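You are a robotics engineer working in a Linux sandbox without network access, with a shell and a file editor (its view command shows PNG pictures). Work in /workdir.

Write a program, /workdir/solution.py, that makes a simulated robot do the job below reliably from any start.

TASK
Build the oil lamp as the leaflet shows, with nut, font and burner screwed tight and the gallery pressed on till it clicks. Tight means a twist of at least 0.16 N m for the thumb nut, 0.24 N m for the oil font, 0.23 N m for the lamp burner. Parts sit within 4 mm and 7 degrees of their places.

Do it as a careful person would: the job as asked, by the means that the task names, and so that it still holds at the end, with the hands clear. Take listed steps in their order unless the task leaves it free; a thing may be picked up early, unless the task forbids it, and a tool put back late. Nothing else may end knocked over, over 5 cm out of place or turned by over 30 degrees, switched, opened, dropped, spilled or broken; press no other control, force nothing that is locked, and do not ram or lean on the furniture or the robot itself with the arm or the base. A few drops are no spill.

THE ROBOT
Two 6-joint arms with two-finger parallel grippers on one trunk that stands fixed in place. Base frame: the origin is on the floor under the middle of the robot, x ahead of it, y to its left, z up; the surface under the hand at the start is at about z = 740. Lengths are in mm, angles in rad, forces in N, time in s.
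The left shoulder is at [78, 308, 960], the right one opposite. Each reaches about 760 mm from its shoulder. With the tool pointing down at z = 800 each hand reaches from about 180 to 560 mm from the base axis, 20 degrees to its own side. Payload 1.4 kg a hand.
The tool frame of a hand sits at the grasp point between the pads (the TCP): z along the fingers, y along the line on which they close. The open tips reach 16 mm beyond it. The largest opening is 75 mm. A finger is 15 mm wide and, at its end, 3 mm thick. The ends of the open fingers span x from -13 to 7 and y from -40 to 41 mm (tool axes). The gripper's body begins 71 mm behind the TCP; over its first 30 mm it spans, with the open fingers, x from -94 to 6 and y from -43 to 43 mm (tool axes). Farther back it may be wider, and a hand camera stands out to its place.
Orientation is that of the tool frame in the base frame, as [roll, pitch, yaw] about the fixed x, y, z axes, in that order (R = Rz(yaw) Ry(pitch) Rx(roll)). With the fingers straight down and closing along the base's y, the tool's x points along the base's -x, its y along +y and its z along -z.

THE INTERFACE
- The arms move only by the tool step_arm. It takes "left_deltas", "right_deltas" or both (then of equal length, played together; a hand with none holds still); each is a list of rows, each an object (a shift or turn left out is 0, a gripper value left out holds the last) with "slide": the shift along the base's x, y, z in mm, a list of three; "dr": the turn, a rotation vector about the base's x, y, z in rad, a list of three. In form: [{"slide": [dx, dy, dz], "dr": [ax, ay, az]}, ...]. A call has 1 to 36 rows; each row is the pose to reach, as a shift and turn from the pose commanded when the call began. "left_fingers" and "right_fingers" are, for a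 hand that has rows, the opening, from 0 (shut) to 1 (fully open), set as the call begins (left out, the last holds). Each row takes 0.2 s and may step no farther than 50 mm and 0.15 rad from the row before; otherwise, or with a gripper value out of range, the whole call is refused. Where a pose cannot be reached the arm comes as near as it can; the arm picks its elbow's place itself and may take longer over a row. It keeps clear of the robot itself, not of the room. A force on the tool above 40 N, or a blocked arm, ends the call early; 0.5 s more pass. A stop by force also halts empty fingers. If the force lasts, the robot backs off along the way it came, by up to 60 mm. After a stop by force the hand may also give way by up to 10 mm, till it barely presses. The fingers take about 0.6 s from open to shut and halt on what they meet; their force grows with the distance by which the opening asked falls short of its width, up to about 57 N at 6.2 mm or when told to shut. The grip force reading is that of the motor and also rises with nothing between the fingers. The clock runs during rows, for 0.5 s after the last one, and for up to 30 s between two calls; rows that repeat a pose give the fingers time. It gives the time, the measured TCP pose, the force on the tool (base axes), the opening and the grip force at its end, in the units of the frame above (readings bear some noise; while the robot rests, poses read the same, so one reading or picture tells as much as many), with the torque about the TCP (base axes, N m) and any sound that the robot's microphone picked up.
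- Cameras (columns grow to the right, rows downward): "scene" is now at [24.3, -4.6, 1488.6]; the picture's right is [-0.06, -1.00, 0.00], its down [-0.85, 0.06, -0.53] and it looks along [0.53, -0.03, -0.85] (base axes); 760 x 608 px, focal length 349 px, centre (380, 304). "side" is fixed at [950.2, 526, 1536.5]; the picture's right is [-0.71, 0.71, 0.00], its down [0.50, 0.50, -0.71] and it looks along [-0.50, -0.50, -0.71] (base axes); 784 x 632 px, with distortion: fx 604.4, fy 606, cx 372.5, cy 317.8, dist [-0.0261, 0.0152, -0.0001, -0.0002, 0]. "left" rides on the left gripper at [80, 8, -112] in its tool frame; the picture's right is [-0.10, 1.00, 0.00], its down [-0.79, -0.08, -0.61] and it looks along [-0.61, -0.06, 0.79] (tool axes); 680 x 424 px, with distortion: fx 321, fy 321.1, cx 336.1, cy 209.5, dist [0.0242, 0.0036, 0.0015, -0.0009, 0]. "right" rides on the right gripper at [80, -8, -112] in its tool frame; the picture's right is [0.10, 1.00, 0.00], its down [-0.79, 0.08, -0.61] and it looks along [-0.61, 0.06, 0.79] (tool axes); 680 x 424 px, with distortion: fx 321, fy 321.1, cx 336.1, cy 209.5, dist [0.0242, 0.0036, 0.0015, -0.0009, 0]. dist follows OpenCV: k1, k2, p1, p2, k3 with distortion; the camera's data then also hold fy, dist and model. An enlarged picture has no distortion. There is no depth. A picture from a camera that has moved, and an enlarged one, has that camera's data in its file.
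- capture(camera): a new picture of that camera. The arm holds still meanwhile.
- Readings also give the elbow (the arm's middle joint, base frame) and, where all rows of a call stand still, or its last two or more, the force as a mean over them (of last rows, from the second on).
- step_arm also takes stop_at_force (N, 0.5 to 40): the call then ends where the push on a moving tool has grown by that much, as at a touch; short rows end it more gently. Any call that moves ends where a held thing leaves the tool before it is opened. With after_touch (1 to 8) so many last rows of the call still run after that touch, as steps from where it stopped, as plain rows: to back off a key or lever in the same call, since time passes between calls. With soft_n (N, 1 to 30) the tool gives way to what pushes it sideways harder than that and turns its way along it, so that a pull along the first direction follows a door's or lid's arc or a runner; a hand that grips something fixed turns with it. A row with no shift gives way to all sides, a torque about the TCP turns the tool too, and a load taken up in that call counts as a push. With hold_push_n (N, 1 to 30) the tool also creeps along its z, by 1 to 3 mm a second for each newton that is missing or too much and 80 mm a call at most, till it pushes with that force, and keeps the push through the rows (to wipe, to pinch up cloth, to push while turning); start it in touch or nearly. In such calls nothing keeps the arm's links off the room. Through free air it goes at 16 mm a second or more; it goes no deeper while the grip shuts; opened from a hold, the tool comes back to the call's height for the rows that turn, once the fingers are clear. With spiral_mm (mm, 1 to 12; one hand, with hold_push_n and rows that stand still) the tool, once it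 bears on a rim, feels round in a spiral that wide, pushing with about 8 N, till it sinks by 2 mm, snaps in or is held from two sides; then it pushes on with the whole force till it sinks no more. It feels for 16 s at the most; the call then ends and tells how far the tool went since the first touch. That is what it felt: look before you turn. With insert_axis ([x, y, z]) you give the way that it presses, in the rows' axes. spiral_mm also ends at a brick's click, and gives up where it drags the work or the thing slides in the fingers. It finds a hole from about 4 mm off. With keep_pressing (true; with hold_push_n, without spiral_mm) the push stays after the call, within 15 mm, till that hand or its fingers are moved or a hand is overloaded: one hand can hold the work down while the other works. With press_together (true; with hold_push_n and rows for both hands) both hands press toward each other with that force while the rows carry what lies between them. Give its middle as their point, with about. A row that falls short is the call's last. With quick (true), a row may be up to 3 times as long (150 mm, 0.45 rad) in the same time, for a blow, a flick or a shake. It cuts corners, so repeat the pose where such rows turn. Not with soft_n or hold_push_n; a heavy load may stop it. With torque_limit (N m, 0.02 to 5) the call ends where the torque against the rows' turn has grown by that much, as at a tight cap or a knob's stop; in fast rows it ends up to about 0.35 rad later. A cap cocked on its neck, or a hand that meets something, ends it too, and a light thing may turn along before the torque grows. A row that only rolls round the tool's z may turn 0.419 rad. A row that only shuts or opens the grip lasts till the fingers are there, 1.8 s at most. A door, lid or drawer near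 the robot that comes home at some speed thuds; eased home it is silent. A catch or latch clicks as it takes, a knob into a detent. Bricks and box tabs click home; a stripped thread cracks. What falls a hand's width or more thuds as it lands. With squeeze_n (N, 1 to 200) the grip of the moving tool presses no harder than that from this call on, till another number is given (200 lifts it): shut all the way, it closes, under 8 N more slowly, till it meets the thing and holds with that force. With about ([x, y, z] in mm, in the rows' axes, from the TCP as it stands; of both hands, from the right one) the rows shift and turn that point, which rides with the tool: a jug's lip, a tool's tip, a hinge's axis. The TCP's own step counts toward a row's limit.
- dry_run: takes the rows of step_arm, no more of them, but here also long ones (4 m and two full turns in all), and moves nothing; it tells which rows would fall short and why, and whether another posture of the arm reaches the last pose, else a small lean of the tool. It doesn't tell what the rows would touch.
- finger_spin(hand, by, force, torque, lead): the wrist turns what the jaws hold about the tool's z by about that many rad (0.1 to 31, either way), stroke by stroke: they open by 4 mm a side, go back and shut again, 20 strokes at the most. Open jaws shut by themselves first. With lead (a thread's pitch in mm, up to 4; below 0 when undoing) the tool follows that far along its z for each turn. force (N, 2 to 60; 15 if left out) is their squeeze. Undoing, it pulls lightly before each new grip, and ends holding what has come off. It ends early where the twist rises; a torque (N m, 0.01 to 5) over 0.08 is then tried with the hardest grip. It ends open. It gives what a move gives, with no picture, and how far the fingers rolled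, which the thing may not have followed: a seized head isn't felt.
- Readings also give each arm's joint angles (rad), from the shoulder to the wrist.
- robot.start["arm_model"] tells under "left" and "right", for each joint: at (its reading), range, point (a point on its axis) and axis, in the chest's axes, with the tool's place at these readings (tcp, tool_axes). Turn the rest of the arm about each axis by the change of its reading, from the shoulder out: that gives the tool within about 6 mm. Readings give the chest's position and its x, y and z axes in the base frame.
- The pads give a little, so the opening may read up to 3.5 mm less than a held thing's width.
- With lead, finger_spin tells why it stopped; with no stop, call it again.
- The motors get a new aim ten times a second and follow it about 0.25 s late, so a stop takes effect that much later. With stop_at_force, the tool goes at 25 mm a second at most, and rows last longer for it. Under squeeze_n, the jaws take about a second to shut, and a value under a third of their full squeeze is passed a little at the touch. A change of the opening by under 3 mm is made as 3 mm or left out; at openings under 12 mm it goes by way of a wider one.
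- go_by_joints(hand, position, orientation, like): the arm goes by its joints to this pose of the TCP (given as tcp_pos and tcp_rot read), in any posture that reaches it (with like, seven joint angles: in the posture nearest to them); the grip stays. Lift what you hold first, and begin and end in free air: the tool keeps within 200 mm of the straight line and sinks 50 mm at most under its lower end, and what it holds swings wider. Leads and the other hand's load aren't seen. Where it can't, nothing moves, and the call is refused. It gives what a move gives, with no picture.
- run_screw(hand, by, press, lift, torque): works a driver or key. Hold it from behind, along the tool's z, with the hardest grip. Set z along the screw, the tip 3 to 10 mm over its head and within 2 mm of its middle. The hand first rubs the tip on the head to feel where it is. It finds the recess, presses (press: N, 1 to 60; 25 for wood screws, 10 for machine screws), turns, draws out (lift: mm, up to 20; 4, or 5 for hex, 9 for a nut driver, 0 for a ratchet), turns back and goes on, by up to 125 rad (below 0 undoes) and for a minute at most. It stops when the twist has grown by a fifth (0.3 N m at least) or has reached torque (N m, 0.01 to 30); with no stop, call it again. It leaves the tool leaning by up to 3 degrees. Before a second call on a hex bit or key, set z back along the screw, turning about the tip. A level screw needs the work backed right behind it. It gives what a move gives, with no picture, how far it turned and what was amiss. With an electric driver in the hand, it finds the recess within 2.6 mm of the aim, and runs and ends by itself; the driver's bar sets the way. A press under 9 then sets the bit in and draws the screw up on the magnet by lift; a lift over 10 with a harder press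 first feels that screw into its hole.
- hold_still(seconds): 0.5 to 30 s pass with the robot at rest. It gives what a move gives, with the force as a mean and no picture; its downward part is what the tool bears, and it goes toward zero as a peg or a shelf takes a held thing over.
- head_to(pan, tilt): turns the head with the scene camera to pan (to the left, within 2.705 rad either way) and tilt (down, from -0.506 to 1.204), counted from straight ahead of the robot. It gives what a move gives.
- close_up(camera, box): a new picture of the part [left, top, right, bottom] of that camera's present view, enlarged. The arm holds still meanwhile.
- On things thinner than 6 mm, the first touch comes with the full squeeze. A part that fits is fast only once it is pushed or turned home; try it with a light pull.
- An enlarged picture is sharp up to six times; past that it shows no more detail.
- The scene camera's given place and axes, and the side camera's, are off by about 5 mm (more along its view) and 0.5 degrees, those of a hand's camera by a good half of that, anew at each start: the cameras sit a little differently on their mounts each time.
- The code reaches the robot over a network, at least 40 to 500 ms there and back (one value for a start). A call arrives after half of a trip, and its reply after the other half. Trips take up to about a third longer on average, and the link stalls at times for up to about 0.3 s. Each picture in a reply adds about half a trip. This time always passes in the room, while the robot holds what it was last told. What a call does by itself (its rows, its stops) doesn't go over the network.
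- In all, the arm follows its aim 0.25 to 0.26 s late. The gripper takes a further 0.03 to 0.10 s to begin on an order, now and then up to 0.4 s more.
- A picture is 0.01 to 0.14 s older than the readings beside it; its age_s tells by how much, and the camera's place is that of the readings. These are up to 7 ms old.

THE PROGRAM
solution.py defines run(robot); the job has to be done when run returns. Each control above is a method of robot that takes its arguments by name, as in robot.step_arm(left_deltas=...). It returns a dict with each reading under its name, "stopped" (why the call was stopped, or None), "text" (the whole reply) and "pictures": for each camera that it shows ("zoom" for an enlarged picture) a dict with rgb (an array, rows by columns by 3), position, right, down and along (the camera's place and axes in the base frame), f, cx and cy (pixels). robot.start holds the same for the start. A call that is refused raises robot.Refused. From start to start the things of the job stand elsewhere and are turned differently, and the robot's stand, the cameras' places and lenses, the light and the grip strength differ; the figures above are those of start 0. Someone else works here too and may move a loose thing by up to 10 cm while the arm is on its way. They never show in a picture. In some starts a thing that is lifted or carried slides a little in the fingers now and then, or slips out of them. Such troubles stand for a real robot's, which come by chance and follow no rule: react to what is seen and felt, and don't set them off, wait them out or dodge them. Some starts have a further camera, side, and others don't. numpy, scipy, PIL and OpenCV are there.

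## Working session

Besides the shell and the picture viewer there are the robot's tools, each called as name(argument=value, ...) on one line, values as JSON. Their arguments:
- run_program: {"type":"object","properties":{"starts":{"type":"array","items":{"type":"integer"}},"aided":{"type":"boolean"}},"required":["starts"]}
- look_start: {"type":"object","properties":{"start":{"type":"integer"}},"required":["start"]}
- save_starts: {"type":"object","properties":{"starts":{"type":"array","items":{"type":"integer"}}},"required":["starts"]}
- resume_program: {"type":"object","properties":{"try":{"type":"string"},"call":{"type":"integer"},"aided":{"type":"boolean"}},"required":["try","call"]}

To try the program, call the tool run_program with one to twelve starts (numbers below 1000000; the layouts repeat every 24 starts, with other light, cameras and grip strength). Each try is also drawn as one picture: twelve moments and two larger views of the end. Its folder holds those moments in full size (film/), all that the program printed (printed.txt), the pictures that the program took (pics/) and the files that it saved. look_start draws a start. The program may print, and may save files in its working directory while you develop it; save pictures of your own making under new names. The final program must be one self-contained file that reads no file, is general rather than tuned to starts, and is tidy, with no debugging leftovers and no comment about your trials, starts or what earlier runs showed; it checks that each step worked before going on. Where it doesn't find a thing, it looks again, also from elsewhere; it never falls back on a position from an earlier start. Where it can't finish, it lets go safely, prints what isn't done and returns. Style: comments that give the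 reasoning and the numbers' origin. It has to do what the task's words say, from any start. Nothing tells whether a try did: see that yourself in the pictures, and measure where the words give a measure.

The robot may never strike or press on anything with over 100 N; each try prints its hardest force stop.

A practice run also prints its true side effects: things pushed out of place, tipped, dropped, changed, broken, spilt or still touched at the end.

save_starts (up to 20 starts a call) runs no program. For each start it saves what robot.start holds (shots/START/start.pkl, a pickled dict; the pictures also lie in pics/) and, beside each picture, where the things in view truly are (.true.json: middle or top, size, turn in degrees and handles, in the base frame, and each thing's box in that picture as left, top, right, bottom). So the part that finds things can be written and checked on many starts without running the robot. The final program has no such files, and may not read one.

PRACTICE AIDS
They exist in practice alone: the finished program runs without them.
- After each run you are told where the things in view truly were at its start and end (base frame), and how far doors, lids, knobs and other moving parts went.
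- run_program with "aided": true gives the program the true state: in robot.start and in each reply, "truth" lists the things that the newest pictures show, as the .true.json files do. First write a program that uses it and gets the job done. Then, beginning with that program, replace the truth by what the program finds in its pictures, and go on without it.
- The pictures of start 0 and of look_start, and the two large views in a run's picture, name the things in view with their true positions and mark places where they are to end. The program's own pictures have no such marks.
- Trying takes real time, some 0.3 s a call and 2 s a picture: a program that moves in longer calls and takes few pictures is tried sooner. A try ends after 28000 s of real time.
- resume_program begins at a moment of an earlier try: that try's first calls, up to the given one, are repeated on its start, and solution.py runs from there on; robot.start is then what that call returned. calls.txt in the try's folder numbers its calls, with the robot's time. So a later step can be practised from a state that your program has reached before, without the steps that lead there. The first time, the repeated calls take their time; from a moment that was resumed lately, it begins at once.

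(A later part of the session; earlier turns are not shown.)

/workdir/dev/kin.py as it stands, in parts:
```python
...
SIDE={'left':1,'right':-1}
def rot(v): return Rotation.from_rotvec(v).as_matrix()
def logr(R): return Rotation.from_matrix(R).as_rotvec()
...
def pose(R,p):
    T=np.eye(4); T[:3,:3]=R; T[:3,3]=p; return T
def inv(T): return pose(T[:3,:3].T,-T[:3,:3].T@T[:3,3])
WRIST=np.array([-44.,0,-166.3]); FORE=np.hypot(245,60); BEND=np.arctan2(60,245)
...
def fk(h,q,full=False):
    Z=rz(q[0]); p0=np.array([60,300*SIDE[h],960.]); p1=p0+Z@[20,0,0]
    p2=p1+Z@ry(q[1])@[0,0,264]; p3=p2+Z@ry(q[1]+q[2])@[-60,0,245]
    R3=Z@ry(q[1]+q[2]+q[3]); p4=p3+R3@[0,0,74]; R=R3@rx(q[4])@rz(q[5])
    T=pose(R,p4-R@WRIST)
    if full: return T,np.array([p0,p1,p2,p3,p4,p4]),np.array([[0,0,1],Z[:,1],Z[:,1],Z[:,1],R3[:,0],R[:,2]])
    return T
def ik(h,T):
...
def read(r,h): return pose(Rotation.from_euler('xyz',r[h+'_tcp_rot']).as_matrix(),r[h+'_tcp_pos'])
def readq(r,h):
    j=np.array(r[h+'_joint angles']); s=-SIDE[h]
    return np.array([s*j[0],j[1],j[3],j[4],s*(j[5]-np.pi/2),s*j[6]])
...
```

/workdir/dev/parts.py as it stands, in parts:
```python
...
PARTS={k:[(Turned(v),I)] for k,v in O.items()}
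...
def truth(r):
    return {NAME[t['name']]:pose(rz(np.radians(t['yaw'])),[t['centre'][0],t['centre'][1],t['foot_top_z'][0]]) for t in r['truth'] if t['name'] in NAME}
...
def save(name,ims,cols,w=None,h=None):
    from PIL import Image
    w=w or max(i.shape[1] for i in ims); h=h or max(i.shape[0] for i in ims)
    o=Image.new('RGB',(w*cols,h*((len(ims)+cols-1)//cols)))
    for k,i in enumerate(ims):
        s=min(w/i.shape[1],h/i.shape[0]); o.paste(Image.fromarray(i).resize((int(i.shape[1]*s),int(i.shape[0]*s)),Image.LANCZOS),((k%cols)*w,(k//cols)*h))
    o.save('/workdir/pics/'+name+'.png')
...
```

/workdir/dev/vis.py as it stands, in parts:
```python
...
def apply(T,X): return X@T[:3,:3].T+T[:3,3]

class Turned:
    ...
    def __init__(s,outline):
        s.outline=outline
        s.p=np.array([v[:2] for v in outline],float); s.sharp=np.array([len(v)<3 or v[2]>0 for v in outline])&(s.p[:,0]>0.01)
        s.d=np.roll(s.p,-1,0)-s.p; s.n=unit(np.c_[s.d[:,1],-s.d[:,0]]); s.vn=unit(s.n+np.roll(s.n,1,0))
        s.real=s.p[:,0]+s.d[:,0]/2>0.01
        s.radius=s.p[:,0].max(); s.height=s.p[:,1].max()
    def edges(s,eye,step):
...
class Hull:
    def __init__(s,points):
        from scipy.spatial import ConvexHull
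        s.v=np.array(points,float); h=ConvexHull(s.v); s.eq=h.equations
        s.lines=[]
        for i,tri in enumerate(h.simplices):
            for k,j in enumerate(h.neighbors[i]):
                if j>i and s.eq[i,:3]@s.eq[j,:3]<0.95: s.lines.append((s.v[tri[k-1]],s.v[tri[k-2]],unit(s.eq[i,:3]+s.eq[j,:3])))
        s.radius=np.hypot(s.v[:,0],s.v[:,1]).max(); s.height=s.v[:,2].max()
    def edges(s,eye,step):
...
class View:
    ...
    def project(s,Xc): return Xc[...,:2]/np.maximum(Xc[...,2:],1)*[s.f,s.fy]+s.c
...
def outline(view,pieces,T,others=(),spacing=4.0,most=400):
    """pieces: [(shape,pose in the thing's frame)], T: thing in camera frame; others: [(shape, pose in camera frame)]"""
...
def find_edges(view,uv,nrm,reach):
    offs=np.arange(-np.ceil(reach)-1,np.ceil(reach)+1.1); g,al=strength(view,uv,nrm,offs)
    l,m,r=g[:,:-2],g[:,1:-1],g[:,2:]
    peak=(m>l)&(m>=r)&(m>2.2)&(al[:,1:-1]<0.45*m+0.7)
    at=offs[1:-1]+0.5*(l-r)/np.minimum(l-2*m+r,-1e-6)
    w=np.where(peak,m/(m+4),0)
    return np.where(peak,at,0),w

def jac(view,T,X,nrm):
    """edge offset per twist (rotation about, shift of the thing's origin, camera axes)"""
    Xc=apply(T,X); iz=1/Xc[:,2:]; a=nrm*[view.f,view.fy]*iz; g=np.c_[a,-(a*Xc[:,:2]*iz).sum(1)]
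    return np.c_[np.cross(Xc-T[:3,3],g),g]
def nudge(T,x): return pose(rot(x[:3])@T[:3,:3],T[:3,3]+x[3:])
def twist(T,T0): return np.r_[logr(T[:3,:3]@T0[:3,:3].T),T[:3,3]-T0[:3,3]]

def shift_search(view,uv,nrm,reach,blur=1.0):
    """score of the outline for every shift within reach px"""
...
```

```bash
cd /workdir; cat > dev/e5.py <<'EOF'
import sys,pickle; sys.path.insert(0,'/workdir/dev')
from parts import *
from scipy.optimize import least_squares
out=pickle.load(open('/workdir/dev/cal1.pkl','rb'))
def mount(h,L):
    Ms=[inv(read(l[5],h))@l[0] for l in L]
    return pose(Rotation.from_matrix([M[:3,:3] for M in Ms]).mean().as_matrix(),np.mean([M[:3,3] for M in Ms],0))
def grav(h,q):
    T,P,A=fk(h,q,True); coms=[(1,(P[1]+P[2])/2,1.2),(2,(P[2]+P[3])/2,0.9),(3,(P[3]+P[4])/2,0.45),(4,P[4],0.4),(5,apply(T,np.array([-30,0,-110.])),0.8)]
    return np.array([sum(np.cross(c-P[j],[0,0,-9.81*m])@A[j] for k,c,m in coms if k>=j)/1000 for j in range(6)])
SG={'gain':0.01,'quad':0.01,'grav':0.003,'back':0.003,'gsign':0.003,'len':1}
for use in ([],['back'],['back','gain'],['back','grav'],['back','gsign'],['back','grav','gain'],['back','grav','gain','quad','gsign']):
  print(use)
  for (st,h),L in out.items():
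    M=mount(h,L); L=[l for l in L if l[3]>=4]
    Q=np.array([ik(h,l[0]@inv(M)) for l in L]); qm=Q.mean(0)
    F={'gain':Q-qm,'quad':(Q-qm)**2,'grav':np.array([grav(h,q) for q in Q]),'back':np.clip(np.array([ik(h,l[4])-q for l,q in zip(L,Q)])/0.002,-1,1)}
    F['gsign']=np.tanh(F['grav']/0.05)
    Ws=[np.linalg.cholesky(np.linalg.inv(np.linalg.inv(l[2])+np.diag([1e-3]*3+[0.3]*3)**2)).T for l in L]
    sg=np.r_[[0.04]*6,[0.005]*3,[3]*3,[0.02,0.02,1e-4],[10]*3,[SG[u] for u in use for _ in range(6)]]
    def res(x):
        x=x*sg
        dq=x[:6]+sum(F[u]*x[18+6*i:24+6*i] for i,u in enumerate(use)); r=[]; p0=np.array([60,300*SIDE[h],919.]); B=pose(rot(x[12:15]),p0+x[15:18])@pose(np.eye(3),-p0); C=M@pose(rot(x[6:9]),x[9:12])
        for l,q,W in zip(L,Q+dq,Ws): r.append(W@twist(l[1],B@fk(h,q)@C))
        return np.r_[np.concatenate(r),x/sg]
    o=least_squares(res,np.zeros(len(sg)),loss='soft_l1'); r=o.fun[:6*len(L)]; x=o.x*sg
    print('  ',st,h,np.median(np.abs(r)).round(2),round(o.cost),*([np.degrees(x[:6]).round(1),np.degrees(x[12:14]),x[15:18].round(1)]+[(x[18+6*i:24+6*i]*(57.3 if u in('back','grav','gsign') else 100)).round(2) for i,u in enumerate(use)]))
EOF
time python3 dev/e5.py | sed 's/  */ /g'
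```

```text
[]
 0 left 1.19 171 [-0.6 0.2 0.3 -2.6 -0.8 -3.8] [-0.24 -0.75] [-9.5 4.6 -3. ]
 0 right 1.06 244 [ 0.6 0.9 -0.6 1.6 2.3 -1.2] [-0.05 -0.7 ] [ 4.5 2.6 -6.2]
 4 left 1.06 155 [-1. 1. 0.4 1.5 -2.6 0.4] [-0.05 -1.13] [ 9.8 -0.8 -2.6]
 4 right 1.1 136 [-1.1 0.5 -0.1 2.8 -3.7 -3.3] [-0.31 -0.91] [11.6 -0.5 -6.9]
['back']
 0 left 0.8 116 [-0.5 0.5 0.2 -2.7 -0.7 -3.7] [-0.27 -0.91] [-10.4 4.7 -1.9] [-0.15 0.03 0.01 0. -0.1 -0.04]
 0 right 0.93 222 [ 0.6 0.9 -0.7 1.5 2.3 -1.2] [-0.06 -0.72] [ 4.1 2.1 -5.3] [-0.1 -0.02 -0.01 -0.01 -0.06 -0.06]
 4 left 0.87 133 [-1. 1. 0.5 1.4 -2.6 0.4] [-0.07 -1.12] [ 9.3 -0.5 -1.7] [-0.11 -0.01 -0.01 -0. -0.07 -0.05]
 4 right 0.82 111 [-1.1 0.7 -0.1 2.7 -3.7 -3.2] [-0.28 -0.97] [11.1 -1. -6. ] [-0.12 -0.05 -0.03 -0. -0.06 -0.03]
['back', 'gain']
 0 left 0.65 90 [-0.4 -0.1 0.3 -2.3 -0.6 -3.6] [-0.21 -0.84] [-9.5 4.1 -1.6] [-0.13 0. 0.01 0.01 -0.06 -0.03] [-0.04 0.65 -0.15 -0.66 -0.8 0. ]
 0 right 0.9 205 [ 0.6 0.6 -0.9 2.1 2.3 -1.2] [ 0.01 -0.71] [ 4.2 2.5 -5.3] [-0.1 -0.02 0. 0.01 -0.02 -0.05] [-0.07 0.14 -0.28 -1.04 -0.95 -0.03]
 4 left 0.68 90 [-0.9 1. 0.1 1.9 -2.5 0.5] [-0.07 -1.24] [ 9. -0.7 -1.2] [-0.06 -0.02 -0.01 -0.01 -0.02 -0.06] [-0.56 0.61 0.05 -0.53 -1.13 0.06]
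 4 right 0.79 101 [-1.1 0.4 0.1 2.8 -3.7 -3.3] [-0.23 -0.99] [11.9 -0.9 -5. ] [-0.1 -0.04 -0.01 0. -0.03 -0.03] [-0.08 0.5 0.04 -0.27 -0.69 -0.03]
['back', 'grav']
 0 left 0.64 93 [-0.4 -0.4 0.2 -2.7 -0.6 -3.6] [-0.22 -0.82] [-9.4 4. -0.5] [-0.13 0. 0.01 0.01 -0.08 -0.03] [0. 0.06 0.07 0.18 0.75 0.02]
 0 right 0.95 202 [ 0.6 0.3 -1.4 1.5 2.3 -1.3] [ 0.03 -0.69] [ 4.1 2.8 -3.2] [-0.1 -0.03 -0.01 0.01 -0.03 -0.06] [0. 0.04 0.17 0.37 1.2 0.02]
 4 left 0.72 108 [-0.9 0.3 0.7 1.4 -2.4 0.5] [-0.05 -1.19] [10.2 -1. -0.1] [-0.1 -0.03 -0.02 -0.02 -0.04 -0.04] [-0. 0.06 -0.01 0.36 1.15 -0.04]
 4 right 0.69 101 [-1.1 0. 0.3 2.5 -3.7 -3.3] [-0.21 -0.95] [11.9 -0.5 -4.3] [-0.1 -0.04 -0.01 0. -0.04 -0.03] [-0. 0.04 0. 0.24 0.88 0.08]
['back', 'gsign']
 0 left 0.86 112 [-0.5 0.5 0.2 -2.7 -0.7 -3.7] [-0.27 -0.91] [-10.4 4.4 -1.6] [-0.15 0.03 0.01 0. -0.06 -0.03] [-0. 0. 0. 0.03 0.08 0.03]
 0 right 0.85 204 [ 0.6 0.9 -0.6 1.4 2.3 -1.2] [-0.05 -0.74] [ 4. 2.2 -4.5] [-0.1 -0.01 -0.02 -0. -0.03 -0.05] [-0. 0. -0. 0.17 0.13 0.03]
 4 left 0.79 123 [-1. 1.1 0.5 1.3 -2.6 0.4] [-0.1 -1.25] [ 9.2 -0.7 -0.7] [-0.12 -0. -0. 0.01 -0.05 -0.05] [ 0. 0.01 0. 0.08 0.12 -0.02]
 4 right 0.65 98 [-1.1 0.7 -0.2 2.7 -3.7 -3.3] [-0.27 -1.02] [10.8 -1.3 -5.3] [-0.12 -0.05 -0.04 -0.01 -0.04 -0.01] [-0. 0. -0. 0.1 0.12 0.06]
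['back', 'grav', 'gain']
 0 left 0.62 88 [-0.4 -0.3 0.1 -2.6 -0.6 -3.6] [-0.21 -0.85] [-9.6 4.2 -0.4] [-0.13 -0. 0.01 0.01 -0.06 -0.03] [-0. 0.05 0.07 0.09 0.09 0.03] [-0.06 0.08 -0.08 -0.3 -0.8 0.01]
 0 right 0.9 199 [ 0.6 0.3 -1.3 1.5 2.3 -1.2] [ 0.04 -0.73] [ 3.8 2.4 -2.7] [-0.1 -0.03 -0.01 0.01 -0.02 -0.05] [-0. 0.05 0.15 0.27 0.31 0.01] [-0.11 -0.27 -0.05 -0.15 -0.84 -0.03]
 4 left 0.64 86 [-0.9 0.9 0.4 1.4 -2.5 0.5] [-0.08 -1.27] [ 8.8 -0.6 1. ] [-0.06 -0.02 -0.01 -0.01 -0.02 -0.05] [-0. 0.02 0.01 0.37 0.25 0.01] [-0.57 0.37 0.11 0.16 -1.06 0.07]
 4 right 0.67 99 [-1.1 0. 0.2 2.4 -3.7 -3.3] [-0.2 -0.98] [11.9 -0.7 -3.5] [-0.1 -0.04 -0.02 -0. -0.03 -0.03] [0. 0.04 0.04 0.28 0.23 0.07] [-0.05 0.12 0.14 0.27 -0.65 -0.01]
['back', 'grav', 'gain', 'quad', 'gsign']
 0 left 0.63 84 [-0.4 -0.5 0.2 -2.6 -0.6 -3.6] [-0.22 -0.83] [-9.4 4. -0.4] [-0.12 -0.01 0.01 0.02 -0.05 -0.03] [0. 0.06 0.07 0.04 0.04 0. ] [ 0. -0.02 -0.07 -0.34 -0.57 0.04] [ 0.05 -0.03 0.16 0.41 0.2 0.03] [-0. -0. 0. 0.04 0.07 0.06]
 0 right 0.82 188 [ 0.6 0.2 -1.6 1.3 2.3 -1.3] [ 0.04 -0.71] [ 4.1 2.5 -2.1] [-0.1 -0.02 -0.01 0.01 -0.01 -0.06] [-0. 0.06 0.23 0.19 0.06 0. ] [-0. -0.28 0.01 0.07 -0.55 -0.01] [-0.76 -0.47 0.26 -0.16 0.09 0.03] [-0. 0. -0.01 0.11 0.12 -0.01]
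 4 left 0.6 79 [-0.9 0.8 0.3 1.2 -2.4 0.5] [-0.1 -1.26] [ 8.9 -0.8 1.6] [-0.07 -0.02 -0.01 -0.01 -0.03 -0.05] [-0. 0.03 0.05 0.34 0.08 0.01] [-0.54 0.34 0.15 0.27 -0.72 0.07] [ 0.2 -0.61 0.29 -0.1 -0.77 -0.01] [0. 0. 0. 0.08 0.1 0. ]
 4 right 0.61 89 [-1.1 -0. 0.4 2.3 -3.7 -3.3] [-0.21 -0.95] [12.2 -0.6 -3.6] [-0.11 -0.04 -0.02 -0. -0.03 -0.02] [0. 0.05 0.02 0.2 0.03 0.01] [ 0.08 0.15 0.22 0.46 -0.37 0.07] [-0.07 -0.24 0.02 -0.05 -0.13 0.05] [-0. -0. 0. 0.12 0.08 0.1 ]
real	0m33.258s
user	0m39.102s
sys	0m0.097s
```

```bash
cd /workdir; cat > dev/e2.py <<'EOF'
import sys,pickle; sys.path.insert(0,'/workdir/dev')
from kin import *
np.set_printoptions(precision=1)
for st in (0,4):
  log=pickle.load(open(f'/workdir/runs/005_start{st}/log.pkl','rb'))
  for h in SIDE:
    D=[];E=[]
    for e in log:
        if e[0]=='cal' and e[1]==h:
            T=read(e[4],h); F=fk(h,readq(e[4],h)); c=e[3]['pictures'][h]; C=pose(np.array([c['right'],c['down'],c['along']]).T,c['position'])
            D.append(np.r_[T[:3,3]-F[:3,3],1000*logr(T[:3,:3]@F[:3,:3].T)]); M=inv(F)@C; E.append(np.r_[M[:3,3],1000*logr(M[:3,:3])])
    print(st,h,np.mean(D,0).round(2),np.std(D,0).round(2).tolist(),np.mean(E,0),np.std(E,0).round(2).tolist())
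k=0
for e in log:
    if e[0]=='hyst' and e[1]=='right':
        h=e[1];k+=1
        if 24<k<49:print(e[2][:3,3],(1000*readq(e[3],h)).round().astype(int),1000*(readq(e[3],h)-ik(h,e[2])),e[3][h+'_force'],e[3][h+'_ft_torque'])
EOF
python3 dev/e2.py
```

```text
0 left [ 0.  -0.   0.  -0.2 -0.3 -0. ] [0.22, 0.21, 0.29, 0.89, 1.21, 0.92] [  79.9    7.8 -111.1 -495.9 -547.  1603.3] [0.41, 0.48, 0.23, 1.27, 1.38, 1.2]
0 right [-0.  -0.  -0.1  0.   0.1  0.1] [0.23, 0.26, 0.3, 0.87, 1.14, 0.85] [  80.1   -7.6 -111.1 -533.4 -483.9 1417.1] [0.45, 0.4, 0.33, 1.61, 1.44, 1.27]
4 left [-0.  -0.1 -0.  -0.1  0.1  0.2] [0.23, 0.23, 0.25, 1.02, 0.94, 0.99] [  80.2    7.6 -111.2 -497.2 -547.9 1600.6] [0.86, 0.66, 0.34, 2.16, 2.06, 1.51]
4 right [ 0.  -0.   0.   0.1  0.   0. ] [0.24, 0.25, 0.3, 0.89, 1.0, 0.89] [  80.1   -7.8 -110.7 -534.3 -484.5 1413.7] [0.56, 0.36, 0.32, 2.46, 1.73, 1.53]
[ 380.  -199.3  960. ] [ 267  410 1410 1323   -2  271] [-2.9 -0.8  3.  -0.8 -1.8  1.1] [-1.8, -0.6, -1.0] [0.01, -0.04, -0.02]
[ 380.  -198.6  960. ] [ 269  410 1407 1325   -2  271] [-2.7 -1.6  1.1  0.9 -1.8 -0.7] [-1.8, -1.2, -0.3] [0.01, -0.02, 0.02]
[ 380.  -197.9  960. ] [ 271  410 1407 1325   -2  272] [-2.5 -2.4  2.2  0.6 -1.8 -1.5] [-0.5, -0.2, 0.5] [-0.02, -0.02, 0.02]
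[ 380.  -197.2  960. ] [ 272  410 1407 1325   -2  274] [-3.2 -3.2  3.3  0.3 -1.8 -1.2] [-1.2, -1.5, 0.0] [0.0, 0.02, 0.01]
[ 380.  -196.5  960. ] [ 276  410 1407 1325   -2  276] [-1.  -4.   4.4 -0.1 -1.8 -1. ] [-1.2, 0.0, -0.6] [0.0, 0.02, 0.01]
[ 380.  -195.8  960. ] [ 274  412 1405 1325   -2  276] [-4.8 -2.8  3.6 -0.4 -1.8 -2.8] [-2.6, -1.2, -0.6] [0.03, -0.05, -0.02]
[ 380.  -195.1  960. ] [ 278  414 1400 1326   -2  278] [-2.6 -1.6 -0.3  0.3 -1.8 -2.6] [-2.2, -1.2, -0.4] [0.0, -0.06, 0.05]
[ 380.  -194.4  960. ] [ 278  414 1400 1326   -2  279] [-4.4 -2.4  0.9 -0.1 -1.8 -3.4] [-6.5, -0.6, -2.4] [0.02, -0.05, -0.02]
[ 380.  -195.1  960. ] [ 278  414 1400 1325   -2  279] [-2.6 -1.6 -0.3 -0.7 -1.8 -1.6] [0.2, -0.1, 0.4] [0.0, -0.03, 0.02]
[ 380.  -195.8  960. ] [ 278  414 1400 1325   -2  279] [-0.8 -0.8 -1.4 -0.4 -1.8  0.2] [-1.6, -1.0, 0.3] [0.02, -0.01, 0.0]
[ 380.  -196.5  960. ] [ 276  414 1400 1325   -2  279] [-1.   0.  -2.6 -0.1 -1.8  2. ] [-0.1, -0.2, 1.1] [0.01, 0.02, -0.01]
[ 380.  -197.2  960. ] [ 274  414 1400 1325   -2  278] [-1.2  0.8 -3.7  0.3 -1.8  2.8] [0.1, 0.5, 0.7] [0.04, 0.04, -0.02]
[ 380.  -197.9  960. ] [ 274  412 1401 1325   -2  278] [ 0.5 -0.4 -3.8  0.6 -1.8  4.5] [2.9, 1.1, 1.1] [-0.01, 0.02, 0.0]
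[ 380.  -198.6  960. ] [ 272  414 1405 1325   -2  274] [ 0.3  2.4 -0.9  0.9 -1.8  2.3] [2.0, 0.8, 0.4] [-0.01, 0.05, -0.03]
[ 380.  -199.3  960. ] [ 271  414 1405 1325   -2  272] [ 1.1  3.2 -2.   1.2 -1.8  2.1] [0.4, 0.1, 0.6] [0.0, 0.04, -0.03]
[ 380. -200.  960.] [ 271  414 1405 1325   -2  272] [ 2.9  3.9 -3.1  1.6 -1.8  3.9] [0.9, 0.2, 1.2] [0.0, 0.03, -0.04]
[ 380.  -200.7  960. ] [ 271  414 1405 1325   -2  272] [ 4.7  4.7 -4.1  1.9 -1.8  5.7] [1.4, 1.2, 0.3] [0.01, -0.01, -0.04]
[ 380.  -201.4  960. ] [ 265  414 1405 1325   -2  267] [ 0.5  5.4 -5.2  2.2 -1.8  2.5] [0.4, 0.2, -0.1] [0.01, -0.02, -0.05]
[ 380.  -202.1  960. ] [ 265  414 1407 1325   -2  269] [ 2.3  6.2 -4.3  2.5 -1.8  6.3] [0.8, 0.9, 0.6] [0.02, -0.01, -0.01]
[ 380.  -202.8  960. ] [ 264  414 1407 1325   -2  265] [ 3.1  6.9 -5.3  2.8 -1.8  4.1] [1.3, 1.3, 0.4] [-0.01, 0.0, 0.03]
[ 380.  -202.1  960. ] [ 264  414 1407 1325   -2  265] [ 1.3  6.2 -4.3  2.5 -1.8  2.3] [1.3, 0.5, 0.3] [-0.03, 0.02, -0.03]
[ 380.  -201.4  960. ] [ 264  414 1407 1325   -2  267] [-0.5  5.4 -3.2  2.2 -1.8  2.5] [-0.1, -0.7, 0.7] [-0.01, 0.03, -0.04]
[ 380.  -200.7  960. ] [ 265  412 1407 1325   -2  267] [-1.3  2.7 -2.1  1.9 -1.8  0.7] [1.8, 1.2, 0.6] [0.03, 0.03, 0.01]
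[ 380. -200.  960.] [ 267  414 1407 1325   -2  267] [-1.1  3.9 -1.1  1.6 -1.8 -1.1] [0.3, 0.7, 1.2] [0.01, -0.02, 0.05]
```

```bash
cd /workdir
cat > dev/world.py <<'EOF'
from parts import *
TABLE=740.
DEG=np.pi/180
MOUNT={'left':pose(rot([-0.4965,-0.5475,1.602]),[80.05,7.7,-111.1]),'right':pose(rot([-0.5338,-0.4842,1.4154]),[80.1,-7.7,-111.0])}
def move_by(x): return pose(rot(x[:3]),x[3:])
def shift(x,y=0,z=0): return pose(np.eye(3),[x,y,z] if np.isscalar(x) else x)
def about(p,R=np.eye(3)):
    """spatial twist per [turn about p, shift], both in axes R"""
    B=np.zeros((6,6)); B[:3,:3]=R; B[3:,3:]=R; B[3:,:3]=np.cross(p,R.T).T; return B
def weight_torque(P,A,T):
    coms=np.array([P[0],(P[1]+P[2])/2,(P[2]+P[3])/2,(P[3]+P[4])/2,P[4],apply(T,np.array([-30,0,-110.]))]); m=np.array([0,1.2,.9,.45,.4,.8])
    return np.array([np.cross(m[j:]@(coms[j:]-P[j]),[0,0,-9.81e-3])@A[j] for j in range(6)])
# arm state: offsets 0:6, sag 6:12, play 12:18, drift 18:24, base 24:30, mount 30:36
ARM0=np.r_[np.zeros(6),np.array([0,.05,.05,.3,.9,0])*DEG,np.array([.11,0,0,0,.05,.04])*DEG,np.zeros(6),0,-0.8*DEG,0,0,0,0,np.zeros(6)]
DRIFT=np.array([.05,.03,.04,.06,.07,.06])*DEG
ARMS=np.r_[np.array([1.5,1,1,2.5,2.5,2.5])*DEG,np.array([0,.03,.06,.2,.5,0])*DEG,np.array([.04,.02,.02,.02,.04,.03])*DEG,DRIFT,.5*DEG,.6*DEG,0,10,10,4,[.3*DEG]*3,[3]*3]
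class Thing:
    def __init__(s,name,pieces,T,parent): s.name,s.pieces,s.T,s.parent=name,pieces,T,parent; s.support=0
class World:
    def __init__(s):
        s.P=np.zeros((0,0)); s.at={}; s.things={}; s.arm={h:ARM0.copy() for h in SIDE}; s.head=np.zeros(6); s.head_at=np.array([24,0,1488.])
        s.q={h:None for h in SIDE}; s.lag={h:np.zeros(6) for h in SIDE}; s.width={h:75. for h in SIDE}
        for h in SIDE: s.reset(h,ARMS)
        s.reset('scene',[.6*DEG]*3+[7]*3)
    def reset(s,key,sigma):
        if key not in s.at:
            n=len(s.P); s.at[key]=slice(n,n+len(sigma)); s.P=np.pad(s.P,(0,len(sigma)))
        k=s.at[key]; s.P[k,:]=0; s.P[:,k]=0; s.P[k,k]=np.diag(np.square(sigma))
    def loosen(s,key,sigma): k=s.at[key]; s.P[k,k]+=np.diag(np.square(sigma))
    def put(s,name,T,sigma,parent=None):
        """T in the world; sigma in the thing's own axes"""
        s.things[name]=Thing(name,PARTS[name],T if parent is None else inv(s.frame(parent)[0])@T,parent); s.reset(name,sigma)
    def moved(s,h,q):
        if s.q[h] is not None:
            d=q-s.q[h]; s.lag[h]=np.clip(s.lag[h]-d/0.002,-1,1)
            keep=np.exp(-np.abs(d)/0.05-np.linalg.norm(d)/0.5); k=np.arange(18,24); s.arm[h][k]*=keep; k=k+s.at[h].start
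            s.P[k,:]*=keep[:,None]; s.P[:,k]*=keep; s.P[k,k]+=(1-keep**2)*DRIFT**2
        s.q[h]=q
    def base(s,h):
        p=np.array([60,300*SIDE[h],920.]); return shift(p)@move_by(s.arm[h][24:30])@shift(-p)
    def joint_error(s,h,q,lag=0):
        a=s.arm[h]; T,P,A=fk(h,q+a[:6],True); g=weight_torque(P,A,T)
        return a[:6]+a[6:12]*g+a[12:18]*lag+a[18:24],g
    def tool(s,h):
        e,g=s.joint_error(h,s.q[h],s.lag[h]); T,P,A=fk(h,s.q[h]+e,True); B=s.base(h); P=apply(B,P); A=A@B[:3,:3].T
        S=np.c_[A,np.cross(P,A)].T; J=np.zeros((6,len(s.P))); J[:,s.at[h]][:,:30]=np.c_[S,S*g,S*s.lag[h],S,about(P[0]-[0,0,40])]
        return B@T,J
    def reading_for(s,h,T,lag=0):
        q=ik(h,inv(s.base(h))@T)
        return None if q is None else q-s.joint_error(h,q-s.arm[h][:6],lag)[0]
    def frame(s,key):
        if key is None: return np.eye(4),np.zeros((6,len(s.P)))
        if key in SIDE: return s.tool(key)
        t=s.things[key]; T,J=s.frame(t.parent); T=T@t.T; J[:,s.at[key]]=about(T[:3,3],T[:3,:3]); return T,J
    def camera(s,view):
        if view.name=='scene':
            T=nudge(view.T,s.head); J=np.zeros((6,len(s.P))); J[:,s.at['scene']]=about(T[:3,3]); return T,J
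        T,J=s.tool(view.name); T=T@MOUNT[view.name]@move_by(s.arm[view.name][30:]); J[:,s.at[view.name]][:,30:]=about(T[:3,3],T[:3,:3]); return T,J
    def values(s): return {h:a.copy() for h,a in s.arm.items()},s.head.copy(),{n:t.T for n,t in s.things.items()}
    def set(s,values,dx):
        arm,head,things=values; s.head=head+dx[s.at['scene']]
        for h in SIDE: s.arm[h]=arm[h]+dx[s.at[h]]
        for n,T in things.items(): s.things[n].T=T@move_by(dx[s.at[n]])
    def scene_of(s,view,names):
        """for each thing: pose in the camera, twist Jacobian (about the thing's origin, camera axes)"""
        C,Jc=s.camera(view); Ci=inv(C); out={}
        for n in names:
            T,J=s.frame(n); out[n]=Ci@T,np.linalg.solve(about(T[:3,3],C[:3,:3]),J-Jc)
        return out
    def blockers(s,view):
        Ci=inv(s.camera(view)[0]); out=[]
        for n,t in s.things.items():
            if n!='chimney': T=Ci@s.frame(n)[0]; out+=[(n,sh,T@P) for sh,P in t.pieces]
        for h in SIDE:
            if s.q[h] is not None: T=Ci@s.tool(h)[0]; out+=[(h,sh,T@P) for sh,P in hand_pieces(s.width[h])]
        return out
    def outlines(s,view,names,most):
        B=s.blockers(view); ball=np.array([np.r_[apply(T,sh.centre),sh.reach] for n,sh,T in B]); dist=np.linalg.norm(ball[:,:3],axis=1); out={}
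        for n,(T,J) in s.scene_of(view,names).items():
            cs=np.array([np.r_[apply(T@P,sh.centre),sh.reach] for sh,P in s.things[n].pieces]); c=cs[:,:3].mean(0); r=(np.linalg.norm(cs[:,:3]-c,axis=1)+cs[:,3]).max(); d=np.linalg.norm(c)
            if c[2]<20 or (np.abs(view.project(c)-view.size/2)>view.size/2+1.5*r*view.f/c[2]).any(): continue
            near=(np.arccos(np.clip(ball[:,:3]@c/dist/d,-1,1))<np.arcsin(np.minimum(1,ball[:,3]/dist))+np.arcsin(min(1,r/d)))|(ball[:,3]>dist)
            X,uv,nrm,tag=outline(view,s.things[n].pieces,T,[b[1:] for b,k in zip(B,near) if k and b[0]!=n],most=most)
            if len(X)>=14: out[n]=(T,J,X,uv,nrm,tag)
        return out
    def solve(s,rows,dx):
        """rows: (H,r) whitened, linearised at dx"""
        H=np.vstack([a for a,b in rows]); r=np.concatenate([b for a,b in rows])+H@dx
        PH=s.P@H.T; S=H@PH+np.eye(len(r)); K=np.linalg.solve(S,PH.T).T
        return K@r,K,H,r@np.linalg.solve(S,r)
    def coarse(s,view,names):
        O=s.outlines(view,names,60); names=list(O); Hs=[]; maps=[]; peaks=[]
        if not names: return []
        for n in names:
            T,J,X,uv,nrm,tag=O[n]; c=X.mean(0); Hs.append(jac(view,T,np.array([c,c]),np.eye(2))@J)
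            C=Hs[-1]@s.P@Hs[-1].T; R=int(min(3.2*np.sqrt(np.diag(C).max())+4,160))
            S=shift_search(view,uv,nrm,R,1.3); S=(S-np.median(S))*min(1,len(uv)/50)**.5
            y,x=np.nonzero((S==cv2.dilate(S,np.ones((7,7),np.uint8)))&(S>0.5*S.max())&(S>0.1)); k=np.argsort(-S[y,x])[:25]
            peaks.append((np.c_[x,y][k]-R,S[y,x][k]))
        H=np.vstack(Hs); C0=H@s.P@H.T+np.diag(np.repeat([1.5+0.02*np.ptp(O[n][3],axis=0).max() for n in names],2)**2); best=(-1,[])
        seeds=sorted([(-v[j],i,j) for i,(p,v) in enumerate(peaks) for j in range(min(3,len(v)))])[:20]; order=np.argsort([-v.max(initial=0) for p,v in peaks])
        for _,first,pick in seeds:
            m=np.zeros(len(H)); C=C0.copy(); total=0; got=[]
            for i in [first]+[i for i in order if i!=first]:
                p,v=peaks[i]; k=slice(2*i,2*i+2); Ci=np.linalg.inv(C[k,k]); d=p-m[k]; chi=np.einsum('ij,jk,ik->i',d,Ci,d); gain=np.where(chi<16,v-0.012*chi,-1)
                if not len(v): continue
                j=pick if i==first else gain.argmax()
                if gain[j]<0.1: continue
                total+=gain[j]**2; got.append((i,p[j])); K=C[:,k]@Ci; m=m+K@d[j]; C=C-K@C[k,:]
            if total>best[0]: best=(total,got)
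        return [(names[i],Hs[i]/1.5,p/1.5) for i,p in best[1]]
    def observe(s,view,names=None,need=()):
        names=list(s.things) if names is None else names; start=s.values(); dx=np.zeros(len(s.P))
        got=s.coarse(view,names)
        if not got: return {}
        rows=[g[1:] for g in got]; dx=s.solve(rows,dx)[0]; s.set(start,dx); names=[g[0] for g in got]
        for reach in (5,3.5,2.5,1.8,1.3,1.):
            rows={}; support={}
            for n,(T,J,X,uv,nrm,tag) in s.outlines(view,names,150).items():
                tol=max(reach,0.12*view.f/T[2,3])
                at,w=find_edges(view,uv,nrm,2.2*tol); w=w*np.exp(-0.5*(at/tol)**2); k=w.argmax(1); i=np.arange(len(k)); at,w=at[i,k],w[i,k]
                support[n]=(w>0.25).mean()
                if support[n]<0.3: continue
                A=jac(view,T,X,nrm); w=w/(max(0.6,0.5*tol)**2*max(1,len(w)/60)); info=(A.T*w)@A+1e-9*np.eye(6)
                step=np.linalg.solve(info,(A.T*w)@at)
                depth=T[2,3]; floor=np.r_[[0.002]*3,0.08,0.08,0.1+0.002*depth]
                W=np.linalg.inv(np.linalg.cholesky(np.linalg.inv(info)+np.diag(floor**2))); rows[n]=(W@J,W@step)
            if not rows: s.set(start,0*dx); return {}
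            dx,K,H,chi=s.solve(list(rows.values()),dx); s.set(start,dx)
        if any(n not in rows for n in need): s.set(start,0*dx); return {}
        s.P=s.P-K@H@s.P; s.P=(s.P+s.P.T)/2; s.chi=chi/len(rows)
        return {n:support[n] for n in rows}
    def sigma(s,a,b,point=None):
        Ta,Ja=s.frame(a); J=np.linalg.solve(about(Ta[:3,3] if point is None else point),Ja-s.frame(b)[1]); return np.sqrt(np.diag(J@s.P@J.T).clip(0))
FINGER=Hull([[6,0,16],[3,0,16],[6,3,16],[3,3,16],[6,0,-71],[-40,0,-71],[6,28,-60],[-40,28,-60]])
BODY=Hull([[x,y,z] for x in(-94,6) for y in(-43,43) for z in(-71,-101)])
def hand_pieces(w):
    return [(FINGER,shift(0,w/2,0)),(FINGER,shift(0,-w/2,0)@np.diag([1,-1,1,1.])),(BODY,I)]
def view_of(W,pic,name):
    v=View(pic); v.name=name
    if name in SIDE:
        q=ik(name,v.T@inv(MOUNT[name])); W.moved(name,q)
    return v
def overlay(W,v,names=None):
    im=v.rgb.copy()
    for n,o in W.outlines(v,names or list(W.things),300).items():
        for u in o[3]: cv2.circle(im,tuple(np.round(u*16).astype(int).tolist()),9,(255,0,0),-1,cv2.LINE_AA,4)
    return im
EOF
python3 - <<'EOF'
import re
p='/workdir/dev/vis.py'; t=open(p).read()
t=t.replace("s.radius=s.p[:,0].max(); s.height=s.p[:,1].max()","s.radius=s.p[:,0].max(); s.height=s.p[:,1].max(); s.centre=np.array([0,0,(s.height+s.p[:,1].min())/2]); s.reach=np.linalg.norm(s.p-s.centre[1:],axis=1).max()")
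t=t.replace("s.height=s.v[:,2].max()","s.height=s.v[:,2].max(); s.centre=(s.v.min(0)+s.v.max(0))/2; s.reach=np.linalg.norm(s.v-s.centre,axis=1).max()")
t=t.replace("def inv(T)","def inv(T)")
open(p,'w').write(t)
EOF
cat > dev/e6.py <<'EOF'
import sys,pickle,glob,json,time; sys.path.insert(0,'/workdir/dev')
from world import *
cal=pickle.load(open('/workdir/dev/cal1.pkl','rb'))
for st in (0,4):
    log=pickle.load(open(f'/workdir/runs/005_start{st}/log.pkl','rb'))
    TT=truth(log[0][2]); W=World()
    for n,T in TT.items(): W.put(n,T,[0,0,0.01*(n=='base'),.4,.4,0])
    ims=[]
    for h in SIDE:
        out=[]
        for e in [e for e in log if e[0]=='cal' and e[1]==h]:
            W.moved(h,ik(h,read(e[4],h))); t0=time.time(); v=view_of(W,e[3]['pictures'][h],h); T0=W.tool(h)[0]
            r=W.observe(v); x=twist(W.tool(h)[0],T0); out.append(f"{len(r)}/{np.linalg.norm(x[3:]):.1f}/{np.degrees(np.linalg.norm(x[:3])):.2f}/{W.chi:.0f}")
            if len(ims)<4: ims.append(overlay(W,v))
        print(st,h,' '.join(out),round(time.time()-t0,2)); a=W.arm[h]; print(np.degrees(a[:18]),np.degrees(a[24:26]),a[27:30],np.degrees(a[30:33]),a[33:]); W.q[h]=None
    if st==0: save('a',ims,2)
EOF
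OPENBLAS_NUM_THREADS=1 python3 dev/e6.py
```

```text
Traceback (most recent call last):
  File "/workdir/dev/e6.py", line 13, in <module>
    r=W.observe(v); x=twist(W.tool(h)[0],T0); out.append(f"{len(r)}/{np.linalg.norm(x[3:]):.1f}/{np.degrees(np.linalg.norm(x[:3])):.2f}/{W.chi:.0f}")
  File "/workdir/dev/world.py", line 127, in observe
    W=np.linalg.inv(np.linalg.cholesky(np.linalg.inv(info)+np.diag(floor**2))); rows[n]=(W@J,W@step)
                    ~~~~~~~~~~~~~~~~~~^^^^^^^^^^^^^^^^^^^^^^^^^^^^^^^^^^^^^^^
numpy.linalg.LinAlgError: Matrix is not positive definite
```

```bash
cd /workdir; sed -i 's/+1e-9\*np.eye(6)/+np.diag([0.1]*3+[1e-5]*3)/' dev/world.py; export OPENBLAS_NUM_THREADS=1; python3 dev/e6.py
```

```text
0 left 8/3.3/4.04/10 5/2.7/0.29/5 10/3.1/0.39/7 8/1.3/0.25/8 9/0.9/0.26/4 7/1.0/0.23/8 11/1.7/0.15/4 5/0.4/0.12/6 8/0.5/0.11/5 10/0.3/0.08/6 8/0.7/0.11/4 8/0.4/0.08/6 7/0.6/0.11/5 9/0.4/0.11/4 10/0.5/0.18/7 6/0.3/0.03/5 7/0.6/0.17/5 6/0.1/0.06/3 8/0.1/0.05/3 9/0.3/0.07/7 10/0.2/0.07/6 7/0.5/0.12/4 11/0.2/0.03/5 9/0.5/0.06/4 7/0.4/0.07/5 8/0.5/0.10/8 9/0.3/0.05/4 9/0.2/0.05/3 8/0.2/0.07/5 4/0.8/0.14/4 8/0.2/0.07/4 7/0.1/0.10/5 10/0.4/0.10/4 11/0.6/0.10/5 12/0.3/0.08/4 6/0.3/0.07/5 0.08
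[-0.38 -0.15 -0.14 -2.68 -0.57 -3.6   0.    0.06  0.06  0.27  0.83  0.    0.12 -0.   -0.01  0.02  0.07  0.04] [-0.1  -0.62] [-10.79   4.22   1.73] [ 0.15 -0.31 -0.25] [-1.09 -0.81  1.78]
0 right 6/5.2/3.14/5 11/4.9/0.46/7 7/2.6/0.44/7 6/1.7/0.33/7 5/1.4/0.10/8 6/0.6/0.14/5 10/0.5/0.10/7 7/0.5/0.09/7 6/0.7/0.10/5 6/1.6/0.31/7 12/0.6/0.13/5 11/0.1/0.02/4 11/0.1/0.06/6 6/0.5/0.15/5 11/0.5/0.11/9 4/0.7/0.15/8 6/0.4/0.05/9 11/0.1/0.01/6 8/0.2/0.07/8 8/0.3/0.07/7 3/0.4/0.12/5 9/0.2/0.12/6 8/0.5/0.10/8 4/0.6/0.13/9 5/0.4/0.12/5 11/0.4/0.06/7 5/0.4/0.06/7 6/0.3/0.11/6 5/0.5/0.11/3 9/0.4/0.07/8 5/0.7/0.16/5 5/0.5/0.11/6 5/0.2/0.11/6 5/0.7/0.17/4 4/0.2/0.07/4 4/0.8/0.14/7 0.07
[ 0.7   0.58 -0.8   1.22  2.41 -1.23  0.    0.02  0.06  0.49  1.34  0.    0.1   0.01 -0.01 -0.01  0.05  0.08] [ 0.02 -0.74] [2.35 0.71 0.63] [0.22 0.04 0.05] [-0.32  0.65 -2.58]
4 left 8/6.9/3.45/12 6/4.9/0.43/12 12/2.1/0.29/7 8/1.9/0.18/6 12/1.1/0.11/6 9/0.9/0.23/10 12/1.6/0.17/5 6/0.8/0.24/7 8/0.6/0.14/12 10/1.1/0.11/11 8/0.5/0.07/5 6/0.9/0.19/13 6/1.0/0.22/8 10/0.2/0.14/6 9/0.4/0.08/9 8/0.7/0.14/5 9/0.3/0.04/4 10/0.1/0.05/5 12/0.3/0.08/6 8/0.3/0.15/7 9/0.2/0.02/8 8/0.2/0.06/9 9/0.2/0.06/7 9/0.6/0.14/5 6/0.3/0.10/3 9/0.5/0.08/8 9/0.2/0.06/8 12/0.8/0.14/6 10/0.3/0.09/5 7/0.4/0.09/5 8/0.1/0.05/3 8/0.2/0.08/4 8/0.1/0.05/5 13/0.3/0.07/6 12/0.1/0.04/5 6/0.2/0.05/4 0.09
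[-0.83  1.12  0.25  1.13 -2.43  0.48  0.    0.03  0.05  0.43  1.5   0.    0.12  0.   -0.    0.01  0.05  0.03] [-0.06 -1.43] [ 7.51 -1.17  3.68] [ 0.25 -0.04  0.11] [-3.48  0.55  0.41]
4 right 8/6.6/4.09/6 12/7.4/0.50/7 6/1.4/0.25/8 4/3.0/0.24/8 2/0.6/0.13/3 6/1.7/0.07/9 9/0.9/0.13/11 10/1.2/0.08/8 7/0.7/0.16/8 4/1.0/0.17/10 13/0.3/0.13/6 8/0.7/0.14/7 8/0.5/0.10/7 5/0.2/0.09/6 9/0.4/0.12/7 4/0.6/0.12/8 7/0.7/0.14/7 11/0.4/0.06/7 6/0.4/0.11/7 10/0.3/0.08/8 2/0.6/0.11/10 6/0.2/0.06/8 9/0.2/0.06/8 5/0.5/0.05/10 3/0.4/0.11/9 11/0.5/0.11/7 7/0.5/0.05/8 3/0.3/0.06/4 3/0.5/0.03/4 11/0.4/0.05/7 3/0.7/0.16/9 1/0.2/0.04/1 4/0.3/0.11/7 3/0.4/0.08/9 2/0.3/0.05/5 4/0.1/0.03/6 0.06
[-1.18  0.6   0.21  1.92 -3.63 -3.42  0.    0.02  0.05  0.39  1.22  0.    0.13  0.01 -0.01  0.    0.06  0.02] [-0.16 -1.11] [ 8.95 -1.87  1.18] [ 0.01 -0.08 -0.07] [-1.56  2.97  1.8 ]
```

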